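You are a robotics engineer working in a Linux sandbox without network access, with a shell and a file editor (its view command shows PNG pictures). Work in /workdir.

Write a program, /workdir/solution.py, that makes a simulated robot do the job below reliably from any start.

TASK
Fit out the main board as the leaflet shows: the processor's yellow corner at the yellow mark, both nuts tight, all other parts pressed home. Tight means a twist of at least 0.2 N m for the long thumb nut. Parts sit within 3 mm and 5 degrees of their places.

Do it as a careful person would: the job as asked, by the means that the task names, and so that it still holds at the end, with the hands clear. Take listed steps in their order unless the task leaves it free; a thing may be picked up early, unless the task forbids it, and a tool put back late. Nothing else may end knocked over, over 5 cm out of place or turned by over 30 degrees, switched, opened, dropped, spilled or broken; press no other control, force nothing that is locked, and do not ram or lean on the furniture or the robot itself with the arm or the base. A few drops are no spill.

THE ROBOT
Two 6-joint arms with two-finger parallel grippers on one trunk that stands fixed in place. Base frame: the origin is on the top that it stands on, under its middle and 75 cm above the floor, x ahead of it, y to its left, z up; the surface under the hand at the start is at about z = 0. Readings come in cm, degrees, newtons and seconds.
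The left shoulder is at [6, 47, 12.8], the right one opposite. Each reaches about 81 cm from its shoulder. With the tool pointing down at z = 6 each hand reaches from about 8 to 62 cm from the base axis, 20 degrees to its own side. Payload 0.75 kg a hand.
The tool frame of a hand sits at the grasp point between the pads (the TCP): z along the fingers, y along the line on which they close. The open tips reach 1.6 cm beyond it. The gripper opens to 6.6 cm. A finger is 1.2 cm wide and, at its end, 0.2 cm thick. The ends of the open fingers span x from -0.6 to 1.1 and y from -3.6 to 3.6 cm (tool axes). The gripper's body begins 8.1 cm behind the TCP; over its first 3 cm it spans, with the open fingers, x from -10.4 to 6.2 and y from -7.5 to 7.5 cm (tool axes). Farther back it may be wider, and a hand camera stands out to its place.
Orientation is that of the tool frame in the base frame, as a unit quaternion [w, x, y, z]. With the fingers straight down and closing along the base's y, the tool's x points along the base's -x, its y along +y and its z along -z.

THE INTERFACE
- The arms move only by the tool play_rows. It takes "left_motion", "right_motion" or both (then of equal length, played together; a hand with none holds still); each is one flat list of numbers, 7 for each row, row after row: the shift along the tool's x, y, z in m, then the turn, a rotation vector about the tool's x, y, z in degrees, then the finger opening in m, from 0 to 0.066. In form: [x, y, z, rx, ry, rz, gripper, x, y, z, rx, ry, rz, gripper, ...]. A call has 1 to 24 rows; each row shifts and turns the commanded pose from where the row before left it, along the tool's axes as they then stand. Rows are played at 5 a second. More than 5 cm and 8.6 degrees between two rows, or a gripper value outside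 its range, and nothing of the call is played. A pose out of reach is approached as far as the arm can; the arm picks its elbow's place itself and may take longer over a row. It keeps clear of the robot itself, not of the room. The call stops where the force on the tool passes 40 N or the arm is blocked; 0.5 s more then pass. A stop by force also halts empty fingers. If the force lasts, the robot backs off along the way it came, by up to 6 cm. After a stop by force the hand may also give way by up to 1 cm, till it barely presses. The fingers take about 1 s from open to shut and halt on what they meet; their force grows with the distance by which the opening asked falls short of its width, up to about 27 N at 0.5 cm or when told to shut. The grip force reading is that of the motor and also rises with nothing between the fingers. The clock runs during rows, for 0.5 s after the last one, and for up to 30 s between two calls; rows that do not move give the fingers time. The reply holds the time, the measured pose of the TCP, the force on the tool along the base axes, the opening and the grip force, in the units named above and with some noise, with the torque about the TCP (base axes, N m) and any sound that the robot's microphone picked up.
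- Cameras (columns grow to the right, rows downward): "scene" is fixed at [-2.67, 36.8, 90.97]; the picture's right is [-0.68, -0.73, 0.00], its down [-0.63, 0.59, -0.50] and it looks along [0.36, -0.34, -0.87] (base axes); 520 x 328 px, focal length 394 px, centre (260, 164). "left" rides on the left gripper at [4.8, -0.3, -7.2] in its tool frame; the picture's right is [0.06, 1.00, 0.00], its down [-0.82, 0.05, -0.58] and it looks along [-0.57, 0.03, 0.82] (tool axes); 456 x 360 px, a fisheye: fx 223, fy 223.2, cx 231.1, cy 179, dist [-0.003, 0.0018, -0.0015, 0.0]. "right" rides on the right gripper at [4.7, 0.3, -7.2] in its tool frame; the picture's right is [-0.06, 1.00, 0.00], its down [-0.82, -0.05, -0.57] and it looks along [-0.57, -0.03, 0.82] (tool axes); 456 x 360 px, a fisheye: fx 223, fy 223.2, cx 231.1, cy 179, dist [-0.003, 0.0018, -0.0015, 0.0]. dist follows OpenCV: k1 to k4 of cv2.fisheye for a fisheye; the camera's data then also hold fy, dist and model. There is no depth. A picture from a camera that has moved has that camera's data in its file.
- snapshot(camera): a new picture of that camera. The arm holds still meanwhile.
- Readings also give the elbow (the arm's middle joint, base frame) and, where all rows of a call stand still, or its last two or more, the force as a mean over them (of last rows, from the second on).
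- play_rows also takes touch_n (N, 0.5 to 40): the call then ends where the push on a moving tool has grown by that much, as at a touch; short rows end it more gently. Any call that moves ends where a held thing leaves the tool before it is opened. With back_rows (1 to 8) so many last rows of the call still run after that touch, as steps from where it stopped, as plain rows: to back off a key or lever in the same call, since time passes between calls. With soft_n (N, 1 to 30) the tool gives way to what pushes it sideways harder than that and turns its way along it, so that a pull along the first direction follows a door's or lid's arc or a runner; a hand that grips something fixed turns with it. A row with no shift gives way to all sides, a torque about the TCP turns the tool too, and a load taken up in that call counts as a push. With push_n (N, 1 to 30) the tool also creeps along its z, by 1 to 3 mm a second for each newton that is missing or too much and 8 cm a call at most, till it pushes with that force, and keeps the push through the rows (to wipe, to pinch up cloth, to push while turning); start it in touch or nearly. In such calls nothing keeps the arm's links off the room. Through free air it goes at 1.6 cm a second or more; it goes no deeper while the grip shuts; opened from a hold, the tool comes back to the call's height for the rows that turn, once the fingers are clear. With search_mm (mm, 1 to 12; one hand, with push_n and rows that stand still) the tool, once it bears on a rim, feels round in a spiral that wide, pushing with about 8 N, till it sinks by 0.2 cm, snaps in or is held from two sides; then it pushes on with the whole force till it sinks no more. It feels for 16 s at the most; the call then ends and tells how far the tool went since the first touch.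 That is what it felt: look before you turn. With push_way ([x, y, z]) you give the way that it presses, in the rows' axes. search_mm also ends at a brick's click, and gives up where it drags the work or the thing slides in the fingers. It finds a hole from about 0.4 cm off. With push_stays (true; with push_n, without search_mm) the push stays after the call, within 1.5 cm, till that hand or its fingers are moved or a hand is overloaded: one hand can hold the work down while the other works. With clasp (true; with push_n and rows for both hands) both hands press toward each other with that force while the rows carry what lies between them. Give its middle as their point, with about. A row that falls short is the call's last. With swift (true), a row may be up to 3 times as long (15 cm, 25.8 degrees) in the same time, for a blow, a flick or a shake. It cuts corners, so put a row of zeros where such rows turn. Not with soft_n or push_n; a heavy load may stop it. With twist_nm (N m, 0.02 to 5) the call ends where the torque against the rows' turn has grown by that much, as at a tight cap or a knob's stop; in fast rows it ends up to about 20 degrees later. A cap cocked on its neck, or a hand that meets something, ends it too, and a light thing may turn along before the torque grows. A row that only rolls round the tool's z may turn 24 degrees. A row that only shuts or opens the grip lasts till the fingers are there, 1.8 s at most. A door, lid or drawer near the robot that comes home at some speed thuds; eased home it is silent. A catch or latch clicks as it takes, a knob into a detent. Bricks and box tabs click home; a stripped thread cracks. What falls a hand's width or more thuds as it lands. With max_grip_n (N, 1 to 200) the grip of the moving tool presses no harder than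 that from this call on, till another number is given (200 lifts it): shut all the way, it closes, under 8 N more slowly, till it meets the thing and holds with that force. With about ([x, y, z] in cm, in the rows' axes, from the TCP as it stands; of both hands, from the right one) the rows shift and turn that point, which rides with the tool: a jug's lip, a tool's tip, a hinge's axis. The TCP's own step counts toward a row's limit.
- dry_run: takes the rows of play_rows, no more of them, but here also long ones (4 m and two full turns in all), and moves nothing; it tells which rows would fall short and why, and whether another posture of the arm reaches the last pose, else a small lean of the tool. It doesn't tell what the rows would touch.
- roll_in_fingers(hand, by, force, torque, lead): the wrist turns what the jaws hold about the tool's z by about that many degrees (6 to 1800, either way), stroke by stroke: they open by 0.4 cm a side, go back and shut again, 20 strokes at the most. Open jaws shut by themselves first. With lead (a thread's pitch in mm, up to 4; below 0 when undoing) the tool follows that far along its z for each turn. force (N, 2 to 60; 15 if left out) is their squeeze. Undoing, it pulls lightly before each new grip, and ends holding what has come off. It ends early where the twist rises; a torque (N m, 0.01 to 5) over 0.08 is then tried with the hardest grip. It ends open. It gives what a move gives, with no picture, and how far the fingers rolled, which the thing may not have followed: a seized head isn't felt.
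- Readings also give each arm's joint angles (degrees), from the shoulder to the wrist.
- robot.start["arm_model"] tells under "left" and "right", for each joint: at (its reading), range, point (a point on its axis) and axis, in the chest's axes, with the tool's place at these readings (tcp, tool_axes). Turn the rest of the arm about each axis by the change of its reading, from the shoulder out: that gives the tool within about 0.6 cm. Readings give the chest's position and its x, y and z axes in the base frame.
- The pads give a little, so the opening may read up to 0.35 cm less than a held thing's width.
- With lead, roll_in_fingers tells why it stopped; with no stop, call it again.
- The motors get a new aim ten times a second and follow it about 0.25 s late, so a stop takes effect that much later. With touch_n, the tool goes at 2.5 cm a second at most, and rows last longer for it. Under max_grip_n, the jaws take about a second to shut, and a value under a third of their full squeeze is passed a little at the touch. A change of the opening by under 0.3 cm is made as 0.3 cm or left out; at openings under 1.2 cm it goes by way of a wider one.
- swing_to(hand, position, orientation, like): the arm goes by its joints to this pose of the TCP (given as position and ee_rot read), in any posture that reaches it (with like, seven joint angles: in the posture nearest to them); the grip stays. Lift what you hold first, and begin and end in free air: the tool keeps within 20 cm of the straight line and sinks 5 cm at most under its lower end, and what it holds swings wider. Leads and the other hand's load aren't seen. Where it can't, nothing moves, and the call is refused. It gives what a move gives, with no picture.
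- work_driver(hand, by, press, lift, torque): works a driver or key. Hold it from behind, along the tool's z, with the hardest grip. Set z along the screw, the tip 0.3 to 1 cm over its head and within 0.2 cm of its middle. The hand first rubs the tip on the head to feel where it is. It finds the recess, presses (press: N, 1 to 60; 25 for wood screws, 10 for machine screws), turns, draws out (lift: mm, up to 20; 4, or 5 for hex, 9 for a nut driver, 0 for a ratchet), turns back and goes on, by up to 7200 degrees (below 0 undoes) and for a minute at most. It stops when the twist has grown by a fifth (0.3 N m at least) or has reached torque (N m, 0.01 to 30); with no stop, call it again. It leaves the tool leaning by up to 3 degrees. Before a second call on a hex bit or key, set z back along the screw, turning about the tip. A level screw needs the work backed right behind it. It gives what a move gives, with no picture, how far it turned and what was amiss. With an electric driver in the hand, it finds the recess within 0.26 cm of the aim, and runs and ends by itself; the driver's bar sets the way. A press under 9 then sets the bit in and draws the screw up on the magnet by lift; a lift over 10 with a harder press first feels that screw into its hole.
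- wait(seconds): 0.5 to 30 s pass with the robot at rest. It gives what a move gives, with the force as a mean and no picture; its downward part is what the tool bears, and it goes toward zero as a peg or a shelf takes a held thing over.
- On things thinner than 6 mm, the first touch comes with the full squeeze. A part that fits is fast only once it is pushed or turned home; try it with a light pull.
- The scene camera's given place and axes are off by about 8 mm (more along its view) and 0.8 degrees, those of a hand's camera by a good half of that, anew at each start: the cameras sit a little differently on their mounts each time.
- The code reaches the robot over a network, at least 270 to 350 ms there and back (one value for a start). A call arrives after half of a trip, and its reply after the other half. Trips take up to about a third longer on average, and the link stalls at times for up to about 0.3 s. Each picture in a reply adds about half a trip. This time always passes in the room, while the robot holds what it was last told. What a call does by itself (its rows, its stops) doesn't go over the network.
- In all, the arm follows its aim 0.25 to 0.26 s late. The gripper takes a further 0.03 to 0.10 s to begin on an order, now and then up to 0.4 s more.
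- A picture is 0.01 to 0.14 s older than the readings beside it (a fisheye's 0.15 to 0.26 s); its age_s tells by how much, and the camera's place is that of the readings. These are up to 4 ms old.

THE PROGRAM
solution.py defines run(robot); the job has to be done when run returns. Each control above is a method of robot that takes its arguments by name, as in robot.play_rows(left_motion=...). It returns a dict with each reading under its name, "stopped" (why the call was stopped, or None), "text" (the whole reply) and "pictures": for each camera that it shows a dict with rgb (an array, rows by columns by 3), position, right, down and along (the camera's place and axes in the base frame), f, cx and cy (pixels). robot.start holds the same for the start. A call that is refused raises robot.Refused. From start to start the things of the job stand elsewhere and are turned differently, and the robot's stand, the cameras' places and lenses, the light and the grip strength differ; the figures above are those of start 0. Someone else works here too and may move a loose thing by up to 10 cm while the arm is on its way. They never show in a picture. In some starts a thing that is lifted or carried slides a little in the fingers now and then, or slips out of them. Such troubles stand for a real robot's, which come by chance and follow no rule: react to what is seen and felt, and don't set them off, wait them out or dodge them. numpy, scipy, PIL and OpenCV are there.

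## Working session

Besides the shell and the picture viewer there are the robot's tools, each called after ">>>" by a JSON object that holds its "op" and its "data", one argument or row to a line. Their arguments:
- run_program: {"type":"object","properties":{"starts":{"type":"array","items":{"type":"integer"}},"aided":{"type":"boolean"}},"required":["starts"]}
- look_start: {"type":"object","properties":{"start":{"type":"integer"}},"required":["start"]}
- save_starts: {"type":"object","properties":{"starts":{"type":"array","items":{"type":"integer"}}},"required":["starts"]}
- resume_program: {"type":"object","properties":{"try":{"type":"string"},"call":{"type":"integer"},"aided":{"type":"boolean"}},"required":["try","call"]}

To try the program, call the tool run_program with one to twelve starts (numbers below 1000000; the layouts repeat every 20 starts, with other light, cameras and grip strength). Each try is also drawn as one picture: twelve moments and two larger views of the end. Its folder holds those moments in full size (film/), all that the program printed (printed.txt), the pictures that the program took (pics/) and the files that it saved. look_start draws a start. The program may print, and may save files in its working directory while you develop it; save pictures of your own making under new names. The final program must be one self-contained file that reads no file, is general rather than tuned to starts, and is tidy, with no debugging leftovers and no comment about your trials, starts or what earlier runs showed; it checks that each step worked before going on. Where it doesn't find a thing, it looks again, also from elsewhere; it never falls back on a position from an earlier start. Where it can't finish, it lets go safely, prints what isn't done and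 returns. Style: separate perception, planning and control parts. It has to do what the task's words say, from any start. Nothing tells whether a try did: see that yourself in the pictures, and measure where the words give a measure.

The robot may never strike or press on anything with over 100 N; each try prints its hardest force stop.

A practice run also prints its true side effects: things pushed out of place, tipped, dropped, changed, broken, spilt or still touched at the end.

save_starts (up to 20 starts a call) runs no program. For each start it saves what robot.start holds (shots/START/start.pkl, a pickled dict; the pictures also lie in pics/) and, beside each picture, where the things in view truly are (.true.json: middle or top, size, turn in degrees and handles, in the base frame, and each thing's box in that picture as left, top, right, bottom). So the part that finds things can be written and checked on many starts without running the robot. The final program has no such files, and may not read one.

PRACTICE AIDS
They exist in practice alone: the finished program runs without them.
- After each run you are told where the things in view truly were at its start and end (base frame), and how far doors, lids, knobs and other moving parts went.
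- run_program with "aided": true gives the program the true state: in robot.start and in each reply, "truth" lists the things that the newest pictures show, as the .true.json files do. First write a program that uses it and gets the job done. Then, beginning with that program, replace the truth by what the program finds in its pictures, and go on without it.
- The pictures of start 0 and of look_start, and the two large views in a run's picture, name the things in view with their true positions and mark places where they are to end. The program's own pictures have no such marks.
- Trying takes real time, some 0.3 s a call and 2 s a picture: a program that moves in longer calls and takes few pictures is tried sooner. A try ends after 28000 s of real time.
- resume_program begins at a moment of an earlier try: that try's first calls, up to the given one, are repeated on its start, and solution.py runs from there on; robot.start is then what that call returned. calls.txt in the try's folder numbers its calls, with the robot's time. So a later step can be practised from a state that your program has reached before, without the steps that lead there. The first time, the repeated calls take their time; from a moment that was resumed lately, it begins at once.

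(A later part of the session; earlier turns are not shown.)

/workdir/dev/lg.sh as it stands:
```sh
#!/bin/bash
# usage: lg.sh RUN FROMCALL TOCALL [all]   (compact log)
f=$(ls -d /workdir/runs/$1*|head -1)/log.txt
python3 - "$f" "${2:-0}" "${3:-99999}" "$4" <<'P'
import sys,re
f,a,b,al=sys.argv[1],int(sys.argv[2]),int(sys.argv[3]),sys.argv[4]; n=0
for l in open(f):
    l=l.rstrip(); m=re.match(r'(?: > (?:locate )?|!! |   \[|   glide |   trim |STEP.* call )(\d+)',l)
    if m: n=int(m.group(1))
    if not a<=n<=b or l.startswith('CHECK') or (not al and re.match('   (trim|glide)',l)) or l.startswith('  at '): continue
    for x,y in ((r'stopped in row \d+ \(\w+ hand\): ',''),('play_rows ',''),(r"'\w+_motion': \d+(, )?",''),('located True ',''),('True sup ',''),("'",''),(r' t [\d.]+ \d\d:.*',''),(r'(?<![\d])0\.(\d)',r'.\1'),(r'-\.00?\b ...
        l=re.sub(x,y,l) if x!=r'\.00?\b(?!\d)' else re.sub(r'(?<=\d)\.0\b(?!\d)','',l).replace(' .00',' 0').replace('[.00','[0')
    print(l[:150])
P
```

>>> {"op": "run_program", "data": {
  "starts": [21,22,23,25,26,27,28,29,31,33,34,35],
  "aided": true
}}

```text
start 21: the program ran to its end; ended at 1985 s after 781 calls; force stops 1, the hardest at 40 N; side effects: none; picture: runs/029_start21/film.png
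truly, at the start (base frame, cm): processor middle [33.6, -16.5, 1.9], turned -90.0 degrees; heat sink middle [49.2, -29.5, 2.3], turned 105.0 degrees; processor fan middle [37.5, -28.5, 1.6], turned -90.0 degrees; long thumb nut middle [41.1, -12.3, 1.8], turned 82.0 degrees; blue memory module middle [28.0, -22.0, 2.6], turned -90.0 degrees; long thumb nut middle [38.0, -17.3, 1.8], turned -148.0 degrees; blue memory module middle [23.4, -22.0, 2.6], turned -90.0 degrees; green network card middle [37.5, 34.5, 1.6], turned -168.0 degrees; red sound card middle [37.7, 24.8, 2.0], turned 88.0 degrees; chipset cooler middle [49.9, 25.9, 1.9], turned -124.0 degrees; black beeper middle [41.3, 18.5, 1.5], turned -23.0 degrees; orange firmware module middle [31.0, 30.4, 1.5], turned 153.0 degrees; purple security module middle [50.8, 31.8, 1.5], turned -177.0 degrees; teal flash module middle [55.0, 22.2, 0.7], turned 94.0 degrees; yellow loopback plug middle [21.2, 32.0, 1.4], turned 0.0 degrees; yellow loopback plug middle [21.5, 24.8, 1.4], turned -117.0 degrees
truly, at the end (base frame, cm): heat sink middle [39.6, -1.6, 5.4], turned 90.0 degrees; processor fan middle [39.6, -1.6, 7.3], turned 180.0 degrees; long thumb nut middle [39.7, -6.5, 6.3], turned 151.0 degrees; blue memory module middle [32.8, -1.5, 4.8], turned -90.0 degrees; long thumb nut middle [39.7, 3.5, 6.3], turned -20.0 degrees; blue memory module middle [30.0, -1.5, 4.9], turned -90.0 degrees; green network card middle [34.0, 13.0, 5.9], turned -90.0 degrees; red sound card middle [34.0, 10.0, 5.9], turned -90.0 degrees; chipset cooler middle [37.9, 7.0, 4.2], turned 0.0 degrees; black beeper middle [31.5, 7.7, 4.2], turned 87.0 degrees; orange firmware module middle [44.1, 13.4, 4.3], turned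 90.0 degrees; purple security module middle [44.1, 10.2, 4.3], turned 90.0 degrees; teal flash module middle [44.1, 7.0, 4.3], turned 90.0 degrees; yellow loopback plug middle [45.6, 2.2, 4.7], turned 90.0 degrees; yellow loopback plug middle [45.6, -1.5, 4.7], turned 90.0 degrees; white loopback plug middle [45.6, -5.2, 4.7], turned 90.0 degrees

start 22: the program ran to its end; ended at 2508 s after 990 calls; force stops 0; side effects: none; picture: runs/029_start22/film.png
truly, at the start (base frame, cm): processor middle [33.6, -16.5, 1.9], turned -90.0 degrees; heat sink middle [52.9, -22.2, 2.1], turned -95.0 degrees; processor fan middle [33.8, -26.3, 1.6], turned 56.0 degrees; long thumb nut middle [43.3, -13.4, 1.8], turned -148.0 degrees; blue memory module middle [28.0, -22.0, 2.6], turned -90.0 degrees; long thumb nut middle [40.0, -19.7, 2.7], turned -90.0 degrees; blue memory module middle [23.4, -22.0, 2.6], turned -90.0 degrees; green network card middle [52.5, 30.1, 1.4], turned 0.0 degrees; red sound card middle [38.2, 26.8, 1.5], turned -38.0 degrees; chipset cooler middle [44.4, 24.0, 1.9], turned -105.0 degrees; black beeper middle [55.9, 22.1, 0.7], turned -145.0 degrees; orange firmware module middle [36.6, 34.2, 1.5], turned 134.0 degrees; purple security module middle [30.9, 31.2, 1.5], turned -78.0 degrees; teal flash module middle [54.2, 4.2, 0.7], turned -15.0 degrees; yellow loopback plug middle [16.5, 14.4, 0.6], turned -166.0 degrees; yellow loopback plug middle [16.9, 20.6, 0.6], turned 3.0 degrees
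truly, at the end (base frame, cm): heat sink middle [39.6, -1.6, 5.4], turned -90.0 degrees; processor fan middle [39.6, -1.6, 7.3], turned 0.0 degrees; long thumb nut middle [39.6, 3.5, 6.3], turned -24.0 degrees; blue memory module middle [32.7, -1.5, 4.8], turned -90.0 degrees; long thumb nut middle [39.6, -6.5, 6.3], turned 133.0 degrees; blue memory module middle [29.9, -1.5, 4.8], turned -90.0 degrees; green network card middle [34.0, 12.9, 6.0], turned -90.0 degrees; red sound card middle [34.0, 9.9, 5.9], turned -90.0 degrees; chipset cooler middle [37.8, 7.0, 4.2], turned -90.0 degrees; orange firmware module middle [44.1, 13.3, 4.3], turned 90.0 degrees; purple security module middle [44.0, 10.1, 4.3], turned 90.0 degrees; teal flash module middle [44.0, 6.9, 4.3], turned 90.0 degrees; yellow loopback plug middle [45.5, -1.5, 4.7], turned 90.0 degrees; yellow loopback plug middle [45.5, 2.1, 4.7], turned 90.0 degrees; white loopback plug middle [45.5, -5.3, 4.7], turned 90.0 degrees; white antistatic t-shirt middle [34.8, -47.1, 4.3], its own corners (two of the hem, then the upper outer ends) [[22.3, -47.7, 0.9], [36.8, -45.4, 0.2], [25.1, -57.6, 0.3], [26.6, -40.8, 0.1]], the middle of its top edge [47.5, -49.9, 1.3], 13% lying open

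start 23: the program ran to its end; ended at 2448 s after 967 calls; force stops 0; side effects: none; picture: runs/029_start23/film.png
truly, at the start (base frame, cm): processor middle [33.6, -16.5, 1.9], turned -90.0 degrees; heat sink middle [53.7, -27.0, 2.1], turned 129.0 degrees; processor fan middle [39.0, -32.8, 1.6], turned -95.0 degrees; long thumb nut middle [44.7, -13.5, 1.8], turned -91.0 degrees; blue memory module middle [28.0, -22.0, 2.6], turned -90.0 degrees; long thumb nut middle [43.8, -18.3, 1.8], turned 98.0 degrees; blue memory module middle [23.4, -22.0, 2.6], turned -90.0 degrees; green network card middle [44.5, 36.0, 3.7], turned -90.0 degrees; red sound card middle [53.7, 33.8, 1.2], turned 0.0 degrees; chipset cooler middle [55.1, 18.6, 1.2], turned -173.0 degrees; black beeper middle [50.5, 1.0, 1.5], turned -80.0 degrees; orange firmware module middle [47.4, 26.5, 1.5], turned -164.0 degrees; purple security module middle [36.8, 30.8, 1.5], turned -166.0 degrees; teal flash module middle [54.3, 1.7, 0.7], turned -57.0 degrees; yellow loopback plug middle [20.7, 30.9, 1.4], turned 29.0 degrees; yellow loopback plug middle [21.9, 1.2, 1.4], turned 48.0 degrees
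truly, at the end (base frame, cm): heat sink middle [39.6, -1.6, 5.4], turned -90.0 degrees; processor fan middle [39.6, -1.6, 7.3], turned -180.0 degrees; long thumb nut middle [39.7, 3.5, 6.3], turned 46.0 degrees; blue memory module middle [32.8, -1.5, 4.8], turned -90.0 degrees; long thumb nut middle [39.7, -6.5, 6.3], turned 137.0 degrees; blue memory module middle [30.0, -1.5, 4.8], turned -90.0 degrees; green network card middle [34.0, 13.0, 5.9], turned -90.0 degrees; red sound card middle [34.0, 10.0, 5.9], turned -90.0 degrees; chipset cooler middle [37.9, 7.0, 4.2], turned -91.0 degrees; black beeper middle [31.5, 7.7, 4.2], turned 89.0 degrees; orange firmware module middle [44.1, 13.4, 4.3], turned 90.0 degrees; purple security module middle [44.1, 10.2, 4.3], turned 90.0 degrees; teal flash module middle [44.1, 7.0, 4.3], turned 90.0 degrees; yellow loopback plug middle [45.6, -1.4, 4.7], turned 90.0 degrees; yellow loopback plug middle [45.6, 2.2, 4.7], turned 90.0 degrees; white loopback plug middle [45.6, -5.1, 4.7], turned 90.0 degrees

start 25: the program ran to its end; ended at 1668 s after 641 calls; force stops 0; side effects: none; picture: runs/029_start25/film.png
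truly, at the start (base frame, cm): processor middle [33.6, -21.5, 1.9], turned -90.0 degrees; heat sink middle [53.3, -35.3, 2.2], turned 11.0 degrees; processor fan middle [41.4, -34.8, 1.6], turned -132.0 degrees; long thumb nut middle [44.4, -18.6, 1.8], turned -85.0 degrees; blue memory module middle [28.0, -27.0, 2.6], turned -90.0 degrees; long thumb nut middle [40.0, -24.7, 2.7], turned -90.0 degrees; blue memory module middle [23.4, -27.0, 2.6], turned -90.0 degrees; green network card middle [46.4, 31.0, 2.5], turned 87.0 degrees; red sound card middle [44.5, 25.5, 3.7], turned -90.0 degrees; chipset cooler middle [43.2, 21.3, 1.9], turned 176.0 degrees; black beeper middle [55.1, 18.8, 0.7], turned -15.0 degrees; orange firmware module middle [50.8, 23.4, 1.5], turned 81.0 degrees; purple security module middle [35.1, 26.7, 1.5], turned 45.0 degrees; teal flash module middle [47.3, 21.4, 1.5], turned -78.0 degrees; yellow loopback plug middle [18.3, 23.9, 0.6], turned 162.0 degrees; yellow loopback plug middle [22.8, 7.7, 1.4], turned -92.0 degrees
truly, at the end (base frame, cm): heat sink middle [39.6, -6.6, 5.4], turned -90.0 degrees; processor fan middle [39.6, -6.6, 7.3], turned 90.0 degrees; long thumb nut middle [39.7, -11.5, 6.3], turned 33.0 degrees; blue memory module middle [32.8, -6.5, 4.8], turned -90.0 degrees; long thumb nut middle [39.7, -1.5, 6.3], turned 130.0 degrees; blue memory module middle [30.0, -6.6, 4.8], turned -90.0 degrees; green network card middle [34.0, 8.0, 5.9], turned -90.0 degrees; red sound card middle [34.0, 4.9, 5.9], turned -90.0 degrees; chipset cooler middle [37.9, 2.0, 4.2], turned 180.0 degrees; black beeper middle [31.5, 2.7, 4.2], turned 92.0 degrees; orange firmware module middle [44.1, 8.4, 4.3], turned 90.0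 degrees; purple security module middle [44.0, 5.2, 4.3], turned 90.0 degrees; teal flash module middle [44.0, 2.0, 4.3], turned 90.0 degrees; yellow loopback plug middle [45.6, -2.8, 4.7], turned 90.0 degrees; yellow loopback plug middle [45.6, -6.6, 4.7], turned -90.0 degrees; white loopback plug middle [45.6, -10.3, 4.7], turned 90.0 degrees

start 26: the program ran to its end; ended at 2045 s after 815 calls; force stops 0; side effects: none; picture: runs/029_start26/film.png
truly, at the start (base frame, cm): processor middle [33.6, -16.5, 1.9], turned -90.0 degrees; heat sink middle [49.8, -26.8, 2.3], turned 113.0 degrees; processor fan middle [38.6, -31.8, 1.6], turned 155.0 degrees; long thumb nut middle [41.6, -14.1, 1.8], turned -126.0 degrees; blue memory module middle [28.0, -22.0, 2.6], turned -90.0 degrees; long thumb nut middle [40.0, -19.7, 2.7], turned -90.0 degrees; blue memory module middle [23.4, -22.0, 2.6], turned -90.0 degrees; green network card middle [44.5, 36.0, 3.7], turned -90.0 degrees; red sound card middle [45.0, 28.7, 1.5], turned -20.0 degrees; chipset cooler middle [54.1, 25.7, 1.2], turned -73.0 degrees; black beeper middle [29.1, 20.2, 1.5], turned -111.0 degrees; orange firmware module middle [38.0, 27.6, 1.5], turned 146.0 degrees; purple security module middle [53.4, 35.5, 0.9], turned -31.0 degrees; teal flash module middle [37.2, 20.0, 1.5], turned 99.0 degrees; yellow loopback plug middle [26.4, 38.6, 1.4], turned 18.0 degrees; yellow loopback plug middle [15.6, 8.5, 0.6], turned 75.0 degrees
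truly, at the end (base frame, cm): heat sink middle [39.2, -2.5, 5.4], turned 87.0 degrees; processor fan middle [39.2, -2.5, 7.3], turned -3.0 degrees; long thumb nut middle [38.9, -7.5, 6.3], turned 154.0 degrees; blue memory module middle [32.3, -2.2, 4.8], turned -93.0 degrees; long thumb nut middle [39.4, 2.5, 6.3], turned 22.0 degrees; blue memory module middle [29.5, -2.1, 4.8], turned -93.0 degrees; green network card middle [34.1, 12.2, 5.9], turned -93.0 degrees; red sound card middle [34.0, 9.2, 5.9], turned -93.0 degrees; chipset cooler middle [37.8, 6.1, 4.2], turned 177.0 degrees; black beeper middle [31.4, 7.1, 4.2], turned 84.0 degrees; orange firmware module middle [44.3, 12.2, 4.3], turned 87.0 degrees; white loopback plug middle [44.9, -6.5, 4.7], turned 88.0 degrees; white antistatic t-shirt middle [34.8, -47.1, 4.3], its own corners (two of the hem, then the upper outer ends) [[22.3, -47.7, 0.9], [36.8, -45.4, 0.2], [25.1, -57.6, 0.3], [26.6, -40.8, 0.1]], the middle of its top edge [47.5, -49.9, 1.3], 13% lying open; folded white t-shirt middle [37.7, 58.4, 2.9], turned -89.0 degrees; folded white t-shirt middle [39.5, 57.7, 0.9], turned -91.0 degrees; main board kitting board middle [36.0, 3.0, 1.5], turned -90.0 degrees

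start 27: the program ran to its end; ended at 2445 s after 1011 calls; force stops 0; side effects: none; picture: runs/029_start27/film.png
truly, at the start (base frame, cm): processor middle [33.6, -16.5, 1.9], turned -90.0 degrees; heat sink middle [47.9, -30.2, 2.3], turned 177.0 degrees; processor fan middle [37.5, -28.5, 1.6], turned -90.0 degrees; long thumb nut middle [40.0, -14.5, 2.7], turned -90.0 degrees; blue memory module middle [28.0, -22.0, 2.6], turned -90.0 degrees; long thumb nut middle [40.7, -18.3, 1.8], turned -60.0 degrees; blue memory module middle [23.4, -22.0, 2.6], turned -90.0 degrees; green network card middle [53.1, 28.7, 1.3], turned 2.0 degrees; red sound card middle [37.4, 31.1, 1.5], turned 26.0 degrees; chipset cooler middle [53.6, 2.3, 1.2], turned 61.0 degrees; black beeper middle [49.3, 21.8, 1.5], turned -11.0 degrees; orange firmware module middle [47.4, 28.6, 1.5], turned 95.0 degrees; purple security module middle [32.4, 31.4, 1.5], turned -173.0 degrees; teal flash module middle [53.4, 15.2, 1.1], turned 11.0 degrees; yellow loopback plug middle [12.6, 20.4, 0.6], turned 169.0 degrees; yellow loopback plug middle [20.5, 25.1, 1.4], turned 34.0 degrees
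truly, at the end (base frame, cm): heat sink middle [40.5, -1.8, 5.4], turned -91.0 degrees; processor fan middle [40.5, -1.8, 7.3], turned 179.0 degrees; long thumb nut middle [40.5, 3.2, 6.3], turned -163.0 degrees; blue memory module middle [33.5, -1.8, 4.8], turned -91.0 degrees; long thumb nut middle [40.4, -6.8, 6.3], turned 134.0 degrees; blue memory module middle [30.7, -1.7, 4.9], turned -91.0 degrees; green network card middle [34.9, 12.8, 5.9], turned -91.0 degrees; red sound card middle [34.8, 9.7, 5.9], turned -91.0 degrees; chipset cooler middle [38.7, 6.7, 4.2], turned -1.0 degrees; black beeper middle [32.4, 7.5, 4.2], turned 87.0 degrees; orange firmware module middle [45.0, 13.0, 4.3], turned 89.0 degrees; white loopback plug middle [46.3, -5.6, 4.7], turned 89.0 degrees; white antistatic t-shirt middle [34.8, -47.1, 4.3], its own corners (two of the hem, then the upper outer ends) [[22.3, -47.7, 0.9], [36.8, -45.4, 0.2], [25.1, -57.6, 0.3], [26.6, -40.8, 0.1]], the middle of its top edge [47.5, -49.9, 1.3], 13% lying open; folded white t-shirt middle [37.7, 58.4, 2.9], turned -89.0 degrees; folded white t-shirt middle [39.5, 57.7, 0.9], turned -91.0 degrees; bare main board middle [38.3, 2.7, 3.2], turned -91.0 degrees

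start 28: the program ran to its end; ended at 1812 s after 699 calls; force stops 0; side effects: none; picture: runs/029_start28/film.png
truly, at the start (base frame, cm): processor middle [33.6, -16.5, 1.9], turned -90.0 degrees; heat sink middle [49.4, -25.8, 2.3], turned -115.0 degrees; processor fan middle [32.5, -32.4, 1.6], turned -178.0 degrees; long thumb nut middle [44.7, -14.8, 1.8], turned -151.0 degrees; blue memory module middle [28.0, -22.0, 2.6], turned -90.0 degrees; long thumb nut middle [39.3, -16.9, 1.8], turned 59.0 degrees; blue memory module middle [23.4, -22.0, 2.6], turned -90.0 degrees; green network card middle [53.3, 30.7, 1.3], turned -19.0 degrees; red sound card middle [40.2, 27.0, 1.5], turned -99.0 degrees; chipset cooler middle [53.1, 7.1, 1.1], turned -147.0 degrees; black beeper middle [45.5, 18.9, 1.5], turned -11.0 degrees; orange firmware module middle [53.6, 37.8, 1.1], turned -5.0 degrees; purple security module middle [30.9, 28.6, 1.5], turned -54.0 degrees; teal flash module middle [37.6, 22.8, 1.5], turned -84.0 degrees; yellow loopback plug middle [27.1, 38.4, 1.4], turned -177.0 degrees; yellow loopback plug middle [14.0, 6.4, 0.6], turned 170.0 degrees
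truly, at the end (base frame, cm): heat sink middle [39.7, -1.4, 5.4], turned 90.0 degrees; processor fan middle [39.7, -1.4, 7.3], turned 90.0 degrees; long thumb nut middle [39.7, -6.4, 6.3], turned 173.0 degrees; blue memory module middle [32.8, -1.5, 4.8], turned -90.0 degrees; long thumb nut middle [39.7, 3.6, 6.3], turned -40.0 degrees; blue memory module middle [30.0, -1.4, 4.8], turned -90.0 degrees; green network card middle [33.9, 13.0, 5.9], turned -90.0 degrees; red sound card middle [34.0, 10.0, 5.9], turned -90.0 degrees; chipset cooler middle [37.9, 7.1, 4.2], turned -180.0 degrees; orange firmware module middle [44.0, 13.5, 4.3], turned 90.0 degrees; purple security module middle [44.0, 10.3, 4.3], turned 91.0 degrees; teal flash module middle [44.0, 7.1, 4.3], turned 90.0 degrees; yellow loopback plug middle [45.6, -1.4, 4.7], turned 90.0 degrees; yellow loopback plug middle [45.6, 2.3, 4.7], turned 90.0 degrees; white loopback plug middle [45.6, -5.1, 4.7], turned 91.0 degrees; white antistatic t-shirt middle [34.8, -47.1, 4.3], its own corners (two of the hem, then the upper outer ends) [[22.3, -47.7, 0.9], [36.8, -45.4, 0.2], [25.1, -57.6, 0.3], [26.6, -40.8, 0.1]], the middle of its top edge [47.5, -49.9, 1.3], 13% lying open

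start 29: the program ran to its end; ended at 3106 s after 1192 calls; force stops 0; side effects: mb sound is still touched; picture: runs/029_start29/film.png
truly, at the start (base frame, cm): processor middle [33.6, -16.5, 1.9], turned -90.0 degrees; heat sink middle [47.8, -22.0, 2.3], turned -90.0 degrees; processor fan middle [33.0, -27.6, 1.6], turned -19.0 degrees; long thumb nut middle [40.0, -14.5, 2.7], turned -90.0 degrees; blue memory module middle [28.0, -22.0, 2.6], turned -90.0 degrees; long thumb nut middle [40.0, -19.7, 2.7], turned -90.0 degrees; blue memory module middle [23.4, -22.0, 2.6], turned -90.0 degrees; green network card middle [51.3, 35.7, 1.5], turned 149.0 degrees; red sound card middle [44.5, 30.5, 3.7], turned -90.0 degrees; chipset cooler middle [43.8, 20.0, 2.0], turned 37.0 degrees; black beeper middle [50.9, 12.9, 1.5], turned -112.0 degrees; orange firmware module middle [35.8, 33.3, 1.5], turned -176.0 degrees; purple security module middle [42.9, 26.5, 1.5], turned -68.0 degrees; teal flash module middle [52.6, 24.8, 1.3], turned 12.0 degrees; yellow loopback plug middle [20.5, 24.5, 1.4], turned -38.0 degrees; yellow loopback plug middle [23.3, 10.5, 1.4], turned 86.0 degrees
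truly, at the end (base frame, cm): heat sink middle [39.6, -1.6, 5.4], turned -91.0 degrees; processor fan middle [39.6, -1.6, 7.3], turned -90.0 degrees; long thumb nut middle [39.7, 3.4, 6.3], turned 153.0 degrees; blue memory module middle [32.7, -1.6, 4.8], turned -90.0 degrees; long thumb nut middle [39.6, -6.6, 6.3], turned 128.0 degrees; blue memory module middle [29.9, -1.6, 4.8], turned -90.0 degrees; green network card middle [51.1, 35.8, 1.5], turned 149.0 degrees; red sound card middle [33.9, 10.1, 6.4], turned -90.0 degrees; chipset cooler middle [37.9, 7.0, 4.2], turned 0.0 degrees; black beeper middle [31.5, 7.7, 4.2], turned 179.0 degrees; orange firmware module middle [44.0, 13.3, 4.3], turned 89.0 degrees; purple security module middle [44.0, 10.1, 4.3], turned 90.0 degrees; white loopback plug middle [45.5, -5.2, 4.7], turned 90.0 degrees; bare main board middle [37.5, 3.0, 3.2], turned -90.0 degrees; main board kitting board middle [36.0, 3.0, 1.5], turned -90.0 degrees; white antistatic t-shirt middle [34.8, -47.1, 4.3], its own corners (two of the hem, then the upper outer ends) [[22.3, -47.7, 0.9], [36.8, -45.4, 0.2], [25.1, -57.6, 0.3], [26.6, -40.8, 0.1]], the middle of its top edge [47.5, -49.9, 1.3], 13% lying open

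start 31: the program ran to its end; ended at 2358 s after 939 calls; force stops 0; side effects: none; picture: runs/029_start31/film.png
truly, at the start (base frame, cm): processor middle [33.6, -16.5, 1.9], turned -90.0 degrees; heat sink middle [50.5, -22.3, 2.3], turned 139.0 degrees; processor fan middle [37.5, -28.5, 1.6], turned -90.0 degrees; long thumb nut middle [43.5, -13.3, 1.8], turned -13.0 degrees; blue memory module middle [28.0, -22.0, 2.6], turned -90.0 degrees; long thumb nut middle [38.4, -18.9, 1.8], turned 93.0 degrees; blue memory module middle [23.4, -22.0, 2.6], turned -90.0 degrees; green network card middle [39.5, 33.5, 2.5], turned -67.0 degrees; red sound card middle [51.2, 32.6, 1.7], turned -15.0 degrees; chipset cooler middle [51.0, 26.4, 1.9], turned 29.0 degrees; black beeper middle [53.4, 15.6, 0.7], turned -169.0 degrees; orange firmware module middle [32.6, 38.4, 1.5], turned 110.0 degrees; purple security module middle [39.9, 26.7, 1.5], turned 169.0 degrees; teal flash module middle [53.9, 9.0, 0.7], turned 21.0 degrees; yellow loopback plug middle [11.2, 18.6, 0.6], turned 4.0 degrees; yellow loopback plug middle [18.4, 21.0, 0.6], turned 142.0 degrees
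truly, at the end (base frame, cm): heat sink middle [39.5, -1.3, 5.4], turned -90.0 degrees; processor fan middle [39.5, -1.3, 7.3], turned -179.0 degrees; long thumb nut middle [39.5, 3.7, 6.3], turned 77.0 degrees; blue memory module middle [32.6, -1.4, 4.8], turned -89.0 degrees; long thumb nut middle [39.6, -6.3, 6.3], turned 116.0 degrees; blue memory module middle [29.8, -1.4, 4.9], turned -89.0 degrees; green network card middle [33.6, 13.1, 5.9], turned -89.0 degrees; red sound card middle [33.7, 10.1, 5.9], turned -89.0 degrees; chipset cooler middle [37.6, 7.2, 4.3], turned -89.0 degrees; black beeper middle [31.2, 7.8, 4.2], turned -2.0 degrees; orange firmware module middle [43.7, 13.7, 4.3], turned 90.0 degrees; purple security module middle [43.8, 10.5, 4.3], turned 91.0 degrees; teal flash module middle [43.8, 7.3, 4.3], turned 91.0 degrees; yellow loopback plug middle [45.4, 2.5, 4.7], turned 90.0 degrees; yellow loopback plug middle [45.4, -1.2, 4.7], turned 91.0 degrees; white loopback plug middle [45.5, -4.9, 4.7], turned 91.0 degrees

start 33: the program ran to its end; ended at 2302 s after 919 calls; force stops 4, the hardest at 40 N; side effects: none; picture: runs/029_start33/film.png
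truly, at the start (base frame, cm): processor middle [33.6, -16.5, 1.9], turned -90.0 degrees; heat sink middle [45.4, -28.4, 2.3], turned 30.0 degrees; processor fan middle [34.0, -26.6, 1.6], turned -99.0 degrees; long thumb nut middle [40.0, -14.5, 2.7], turned -90.0 degrees; blue memory module middle [28.0, -22.0, 2.6], turned -90.0 degrees; long thumb nut middle [40.0, -19.7, 2.7], turned -90.0 degrees; blue memory module middle [23.4, -22.0, 2.6], turned -90.0 degrees; green network card middle [44.5, 36.0, 3.7], turned -90.0 degrees; red sound card middle [37.5, 33.1, 1.5], turned 152.0 degrees; chipset cooler middle [30.5, 23.1, 1.9], turned -91.0 degrees; black beeper middle [54.3, -3.3, 0.7], turned 10.0 degrees; orange firmware module middle [31.9, 32.5, 1.5], turned 13.0 degrees; purple security module middle [53.2, 26.6, 0.8], turned 0.0 degrees; teal flash module middle [37.8, 25.6, 1.5], turned 3.0 degrees; yellow loopback plug middle [19.6, 21.6, 1.3], turned -111.0 degrees; yellow loopback plug middle [20.5, 1.1, 1.4], turned -164.0 degrees
truly, at the end (base frame, cm): heat sink middle [40.1, -1.5, 5.4], turned -90.0 degrees; processor fan middle [40.1, -1.5, 7.3], turned -180.0 degrees; long thumb nut middle [40.0, 3.5, 6.3], turned -150.0 degrees; blue memory module middle [30.3, -1.5, 4.9], turned -90.0 degrees; long thumb nut middle [40.0, -6.5, 6.3], turned 167.0 degrees; blue memory module middle [33.1, -1.5, 4.8], turned -90.0 degrees; green network card middle [34.4, 13.0, 5.9], turned -90.0 degrees; red sound card middle [34.4, 10.0, 5.9], turned -90.0 degrees; chipset cooler middle [38.3, 7.0, 4.2], turned -90.0 degrees; black beeper middle [31.9, 7.7, 4.2], turned -89.0 degrees; orange firmware module middle [44.5, 13.4, 4.3], turned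 90.0 degrees; teal flash module middle [44.4, 7.0, 4.3], turned 90.0 degrees; yellow loopback plug middle [45.9, -1.5, 4.7], turned 90.0 degrees; yellow loopback plug middle [45.9, 2.2, 4.7], turned 90.0 degrees; white loopback plug middle [45.9, -5.2, 4.7], turned 90.0 degrees; white antistatic t-shirt middle [34.9, -47.0, 4.1], its own corners (two of the hem, then the upper outer ends) [[22.3, -47.7, 0.9], [36.8, -45.4, 0.1], [25.1, -57.6, 0.3], [26.6, -40.8, 0.1]], the middle of its top edge [47.6, -49.9, 1.2], 13% lying open

start 34: the program ran to its end; ended at 1743 s after 645 calls; force stops 0; side effects: none; picture: runs/029_start34/film.png
truly, at the start (base frame, cm): processor middle [33.6, -26.5, 1.9], turned -90.0 degrees; heat sink middle [53.6, -37.2, 2.1], turned -113.0 degrees; processor fan middle [37.8, -41.1, 1.6], turned -120.0 degrees; long thumb nut middle [38.8, -25.4, 1.8], turned 115.0 degrees; blue memory module middle [28.0, -32.0, 2.6], turned -90.0 degrees; long thumb nut middle [43.1, -27.9, 1.8], turned 96.0 degrees; blue memory module middle [23.4, -32.0, 2.6], turned -90.0 degrees; green network card middle [44.5, 26.0, 3.7], turned -90.0 degrees; red sound card middle [44.5, 20.5, 3.7], turned -90.0 degrees; chipset cooler middle [41.5, 9.2, 1.9], turned 72.0 degrees; black beeper middle [55.9, 11.7, 0.7], turned 27.0 degrees; orange firmware module middle [37.4, 23.3, 1.5], turned -137.0 degrees; purple security module middle [51.5, 20.9, 1.5], turned 15.0 degrees; teal flash module middle [51.2, 8.7, 1.5], turned -27.0 degrees; yellow loopback plug middle [11.7, -7.9, 0.6], turned 84.0 degrees; yellow loopback plug middle [22.0, 4.1, 1.4], turned -155.0 degrees
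truly, at the end (base frame, cm): processor middle [39.7, -11.5, 3.7], turned -90.0 degrees; heat sink middle [53.7, -37.2, 2.1], turned -113.0 degrees; processor fan middle [37.8, -41.1, 1.6], turned -120.0 degrees; long thumb nut middle [38.8, -25.4, 1.8], turned 115.0 degrees; blue memory module middle [28.0, -32.0, 2.6], turned -90.0 degrees; long thumb nut middle [43.1, -27.9, 1.8], turned 96.0 degrees; blue memory module middle [23.4, -32.0, 2.6], turned -90.0 degrees; green network card middle [44.5, 26.0, 3.7], turned -90.0 degrees; chipset cooler middle [41.5, 9.2, 1.9], turned 72.0 degrees; purple security module middle [51.4, 20.9, 1.5], turned 15.0 degrees; yellow loopback plug middle [11.7, -7.9, 0.6], turned 84.0 degrees; yellow loopback plug middle [22.0, 4.1, 1.4], turned -155.0 degrees; white loopback plug middle [17.4, 12.3, 0.6], turned -40.0 degrees; folded white t-shirt middle [37.7, 48.4, 2.9], turned -89.0 degrees; folded white t-shirt middle [39.5, 47.7, 0.9], turned -91.0 degrees; white antistatic t-shirt middle [34.8, -57.1, 4.3], its own corners (two of the hem, then the upper outer ends) [[22.3, -57.7, 0.9], [36.8, -55.4, 0.2], [25.1, -67.6, 0.3], [26.6, -50.8, 0.1]], the middle of its top edge [47.5, -59.9, 1.3], 13% lying open

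start 35: the program ran to its end; ended at 2415 s after 934 calls; force stops 0; side effects: none; picture: runs/029_start35/film.png
truly, at the start (base frame, cm): processor middle [33.6, -16.5, 1.9], turned -90.0 degrees; heat sink middle [54.1, -29.8, 2.1], turned -170.0 degrees; processor fan middle [34.2, -28.7, 1.6], turned -143.0 degrees; long thumb nut middle [41.9, -13.5, 1.8], turned -18.0 degrees; blue memory module middle [28.0, -22.0, 2.6], turned -90.0 degrees; long thumb nut middle [44.4, -18.3, 1.8], turned 155.0 degrees; blue memory module middle [23.4, -22.0, 2.6], turned -90.0 degrees; green network card middle [52.6, 31.0, 1.4], turned 0.0 degrees; red sound card middle [44.1, 27.2, 2.4], turned -15.0 degrees; chipset cooler middle [54.3, 22.8, 1.2], turned -79.0 degrees; black beeper middle [44.5, 23.1, 1.5], turned -66.0 degrees; orange firmware module middle [32.0, 32.2, 1.5], turned 140.0 degrees; purple security module middle [32.3, 38.1, 1.5], turned -56.0 degrees; teal flash module middle [33.3, 25.5, 1.5], turned -105.0 degrees; yellow loopback plug middle [27.1, 31.4, 1.4], turned 67.0 degrees; yellow loopback plug middle [21.8, 35.1, 1.4], turned 175.0 degrees
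truly, at the end (base frame, cm): heat sink middle [39.5, -1.2, 5.4], turned 91.0 degrees; processor fan middle [39.5, -1.2, 7.3], turned 91.0 degrees; long thumb nut middle [39.5, 3.9, 6.3], turned -25.0 degrees; blue memory module middle [32.6, -1.3, 4.8], turned -89.0 degrees; long thumb nut middle [39.6, -6.1, 6.3], turned 148.0 degrees; blue memory module middle [29.8, -1.3, 4.8], turned -89.0 degrees; green network card middle [33.6, 13.3, 5.9], turned -89.0 degrees; red sound card middle [33.7, 10.2, 5.9], turned -89.0 degrees; chipset cooler middle [37.6, 7.3, 4.2], turned -179.0 degrees; black beeper middle [31.2, 7.9, 4.2], turned -178.0 degrees; orange firmware module middle [43.7, 13.8, 4.3], turned 90.0 degrees; purple security module middle [43.7, 10.6, 4.3], turned 91.0 degrees; teal flash module middle [43.8, 7.4, 4.3], turned 91.0 degrees; white loopback plug middle [45.5, -4.7, 4.7], turned 91.0 degrees; white antistatic t-shirt middle [34.8, -47.1, 4.3], its own corners (two of the hem, then the upper outer ends) [[22.3, -47.7, 0.9], [36.8, -45.4, 0.2], [25.1, -57.6, 0.3], [26.6, -40.8, 0.1]], the middle of its top edge [47.5, -49.9, 1.3], 13% lying open; folded white t-shirt middle [37.7, 58.4, 2.9], turned -89.0 degrees
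```

```bash
cd /workdir; sort -k2 -n /tmp/memlog | tail -2; python3 dev/sum.py 029 | cut -c1-420
```

```text
19:13:20 2572 1411 1.37
19:22:20 2580 1403 0.88
029_start21 0:17 1:29 2:21 3:37 4:20 5:18 6:27 7:29 8:33 9:49 10:86 11:94 12:29 13:21 14:26 15:49 16:154 | END 781 1984.9 19:40:48 rss 246 cpu 205
    1nut:403gone green:633nomeet 686miss 703miss 732miss
029_start22 0:18 1:53 2:20 3:45 4:22 5:20 6:55 7:50 8:30 9:23 10:81 11:98 12:70 13:33 14:22 15:83 16:225 | END 990 2507.6 19:51:32 rss 254 cpu 319
    1nut:455gone fan:583miss 606miss 1memo:629gone red c:689nomeet green:771nomeet 780HELDUP 790HELDUP 804gone 827gone 873the part is not to be found 924the part is not to be found 931gone
029_start23 0:17 1:54 2:37 3:23 4:44 5:21 6:50 7:30 8:73 9:24 10:218 11:94 12:20 13:39 14:25 15:106 16:50 | END 967 2447.7 19:49:43 rss 246 cpu 289
    1nut:442the arm was stopped on its way 514gone 526STOP 2nut:723HELDUP red c:871miss 897miss green:947miss
029_start25 0:18 1:27 2:28 3:41 4:21 5:20 6:22 7:36 8:40 9:29 10:71 11:74 12:22 13:48 14:21 15:24 16:57 | END 641 1668.0 19:29:08 rss 251 cpu 160
    1memo:511miss
029_start26 0:17 1:25 2:41 3:20 4:19 5:18 6:45 7:24 8:39 9:23 10:151 11:216 12:21 13:18 14:24 15:52 16:20 | END 815 2044.6 19:38:51 rss 253 cpu 196
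    2yell:254gone 1nut:359miss 383miss 2nut:467gone 606gone
029_start27 0:16 1:49 2:37 3:34 4:37 5:21 6:40 7:26 8:34 9:21 10:175 11:121 12:23 13:45 14:60 15:173 16:57 | END 1011 2444.4 19:51:52 rss 252 cpu 255
    teal :162miss 2nut:563gone 1memo:704miss 2memo:747miss red c:826miss 843miss 864gone 890HELDUP 892HELDUP
029_start28 0:17 1:30 2:21 3:29 4:20 5:30 6:32 7:42 8:26 9:21 10:110 11:92 12:22 13:25 14:33 15:54 16:53 | END 699 1811.7 19:35:52 rss 252 cpu 193
    2nut:423gone 508HELDUP red c:595gone green:682miss
029_start29 0:16 1:389 2:20 3:63 4:65 5:38 6:32 7:46 8:23 9:21 10:199 11:66 12:32 13:56 14:49 15:-1157 | Traceback (most recent call last):
    beepe:130miss 171miss 226miss 276miss 322LOOP 390miss 428miss teal :469gone 510miss purpl:565miss 1nut:813gone 825nomeet 837nomeet 839HELDUP 950gone 1memo:1082miss 2memo:1128miss red c:1192miss
029_start31 0:17 1:46 2:20 3:36 4:23 5:22 6:56 7:44 8:49 9:22 10:207 11:118 12:46 13:28 14:28 15:52 16:83 | END 939 2358.3 19:48:36 rss 254 cpu 277
    white:236gone 1nut:380gone 423miss 450miss 471miss 560HELDUP 580HELDUP 2nut:595the arm was stopped on its way 628gone fan:727miss green:865nomeet 919miss
029_start33 0:20 1:44 2:19 3:35 4:33 5:19 6:51 7:36 8:49 9:27 10:254 11:84 12:42 13:18 14:32 15:50 16:64 | END 919 2301.4 19:50:40 rss 251 cpu 234
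    1nut:482gone 541the part is not to be found 596STOP 598HELDUP 600HELDUP 603the arm was stopped on its way 606the arm was stopped on its way 609the arm was stopped on its way fan:734miss green:878miss 898miss
029_start34 0:16 1:104 2:429 | FAILED chipset cooler / END 645 1742.6 19:31:08 rss 234 cpu 706
    beepe:175miss chips:264the part is not to be found 313gone 360the part is not to be found 406the part is not to be found 453the part is not to be found 501gone 549gone 595the part is not to be found 644gone
029_start35 0:17 1:160 2:48 3:29 4:35 5:29 6:31 7:47 8:50 9:28 10:136 11:92 12:26 13:28 14:26 15:55 16:55 | END 934 2414.3 19:48:09 rss 252 cpu 263
    beepe:116miss 131gone 168miss 192miss chips:223HELDUP red c:860miss
```

```bash
cd /workdir; dev/lg.sh 029_start34 42 320 | cut -c1-150 | head -90
```

```text
 > locate 42 [ -3.885 -19.433 1.991]
 BOARD moved [.22 -.10 0 | .0 .0 .1]
 find 2 views (array([ -3.86, -19.49, 1.87]), array([ .01, -0. , 1. ]), np.True_, T[.04 .01 -.03] yaw -90/0 tilt 0/1)
 > locate 46 [ 1.85 -17.914 1.909]
 find 2 views None
 BOARD moved [-.19 .18 0 | .0 .0 -.1]
 find 4 views None
 find 22 views None
 find 22 views None
 find 22 views None
 find 22 views None
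 find 22 views None
 find 22 views None
 find 22 views None
 find 22 views None
 > locate 92 [-14.142 -24.408 2.626]
 find 2 views (array([-14.08, -24.94, 2.7 ]), array([ .02, -.01, 1. ]), np.True_, T[.02 .06 .10] yaw -90/-0 tilt 0/1)
STEP 0 processor call 96
 > 96 pick r w3.8 t1 c1.6
 confirm True False [-.24 .06 -.02 | 2.2 -.9 -.1] T[0 -.12 -.05] yaw -90/-0 tilt 0/3
 closed [-.07 -.04 .03 | -.2 .3 -.2] then [-.02 0 -.12 | 0 0 0]
 held1 True m 1.26 1.30 [-.05 -.04 -.07 | -.1 -.1 .2] w 3.71 T[.06 .01 -.01] yaw -90/-0 tilt 1/3
 > 104 seat r w3.8 t0 c1
 held1 True m 1.31 1.33 [.01 -.03 -.04 | 0 .3 .0] w 3.71 T[.06 .04 -.02] yaw -90/0 tilt 2/0
 confirm ok [.07 -.01 -.12 | .2 -.7 .2] T[.06 .01 -.02] yaw -90/0 tilt 0/1
STEP 1 beeper call 112
 > 112 pick l w1.4 t47lo c3.6
 confirm ok noloc [-.01 -.04 -.04 | 5.5 .9 -4] T[-.08 -.08 -.08] yaw 27/113 tilt 90/91
 closed [-.01 .09 -.05 | .4 -.1 .1] then [-.07 -.10 -.14 | -.4 .1 -.3]
 beeper w 1.29 T[-.17 -.14 -.31] yaw -178/113 tilt 90/91
 > 121 inspect
 fingers .33 n 165 [.04 .09 .08 | .1 -.1 .1]
 held2 True m 1.19 1.21 [-.21 .04 -.07 | -.6 .5 -.1] w 1.29 T[.02 .04 -.04] yaw 52/101 tilt 52/53
 > 125 seat l w1.4 t44 c1.3
 beeper w 1.29 T[.10 0 -.05] yaw 21/90 tilt 1/0
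 wr< [-.03 .03 .85 | .4 .1 .2]
 wr> [-.06 -.03 .60 | -.1 .8 .6]
 beeper w 1.29 T[.04 .02 -.02] yaw 22/91 tilt 2/1
 wr< [-.04 -.03 .90 | .3 .2 6.4]
 wr> [-.03 .01 .60 | -.2 .7 6.4]
 bore 11 to [-.03 -.01 .60 | -.4 .2 6.3]
 bore 17 to [-.02 -.01 .60 | -.5 .4 6.4]
 bore 23 to [-.01 -.01 .59 | -.3 .3 6.5]
 beeper w 1.29 T[-.01 .11 -.18] yaw 28/97 tilt 1/0
 wr< [-.02 0 .99 | .1 .0 -5.9]
 wr> [-.02 -.05 .56 | -.6 .8 -5.8]
 bore 11 to [-.02 -.05 .56 | -.6 .4 -5.6]
 bore 17 to [-.02 -.05 .56 | -.8 .2 -5.6]
 bore 23 to [.06 -.05 .64 | -.6 -.3 -5.8]
 beeper w 1.29 T[.02 0 -.16] yaw 15/84 tilt 1/1
 wr< [-.05 .01 .98 | .2 .1 12.4]
 wr> [.03 .05 .54 | -.3 .6 12.3]
 bore 11 to [.01 .03 .54 | -.6 .4 12.3]
 bore 17 to [-.02 -.01 .54 | -.6 .4 12.4]
 bore 23 to [-.02 -.01 .53 | -.4 .2 12.4]
 beeper w 1.29 T[0 .09 -.14] yaw 33/102 tilt 1/1
 wr< [-.08 .04 .63 | -.1 .6 -11.2]
 wr> [-.30 -.10 .44 | -.6 .9 -11.9]
 bore 11 to [-.33 -.10 .63 | -.5 .2 -12.1]
 bore 17 to [.11 .12 .32 | 0 .2 -11.9]
 bore 23 to [.24 .24 -.10 | .1 .5 -11.6]
!! 175 beeper: did not go into its socket
 BOARD moved [.08 -.10 0 | .0 .0 0]
 beeper w 1.29 T[-.33 -.18 -.49] yaw 11/79 tilt 41/0
 > 177 inspect
 fingers .41 n 153 [-.06 .12 .13 | .0 .1 -.1]
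 held2 True m .34 .88 [.86 .04 -.46 | -1.4 -41.8 .6] w 1.29 T[.02 .08 .02] yaw 72/-128 tilt 86/87
 > 181 stage l w1.4 t9 c4.8 @-8.2,22.3 up[.0, -1, .0]
 beeper w 1.29 T[.12 0 .03] yaw -129/-45 tilt 88/90
 confirm ok [.14 -.15 -.01 | 10.2 10.4 .5] T[-.07 .02 -.01] yaw -46/-44 tilt 90/90
 > 191 pick l w1.4 t45lo c2.5
 confirm ok [-.04 .03 -.03 | .8 .1 -1.2] T[-.09 .03 -.04] yaw -46/-48 tilt 90/89
 closed [0 -.04 -.01 | .0 .3 -.2] then [.03 -.04 .01 | -.1 0 .1]
 beeper w 1.29 T[-.11 .07 -.04] yaw -48/-48 tilt 90/89
 > 199 inspect
 fingers .10 n 29 [.03 -.01 -.01 | 0 .0 0]
 held2 True m 1.08 1.24 [-.03 .11 -.05 | .4 .4 1.8] w 1.29 T[.07 .19 -.07] yaw 115/117 tilt 88/88
 > 203 seat l w1.4 t44 c1.3
 BOARD moved [-.14 .14 0 | .0 .0 .3]
 beeper w 1.29 T[-.23 .27 -.06] yaw 86/90 tilt 2/0
 wr< [.01 .03 1.01 | 0 -.1 .2]
 wr> [-.02 -.11 .55 | -.1 .5 .5]
 bore 11 to [-.04 -.20 .53 | -.3 .3 .5]
 bore 17 to [-.04 -.15 .44 | -.4 -.2 .1]
 [214] heard: snap
 bore 23 to [0 .16 -.03 | .1 -.1 .1] True
STEP 2 chipset cooler call 216
 > locate 216 [ 1.787 -18.09 1.785]
 find 2 views None
 find 4 views None
```

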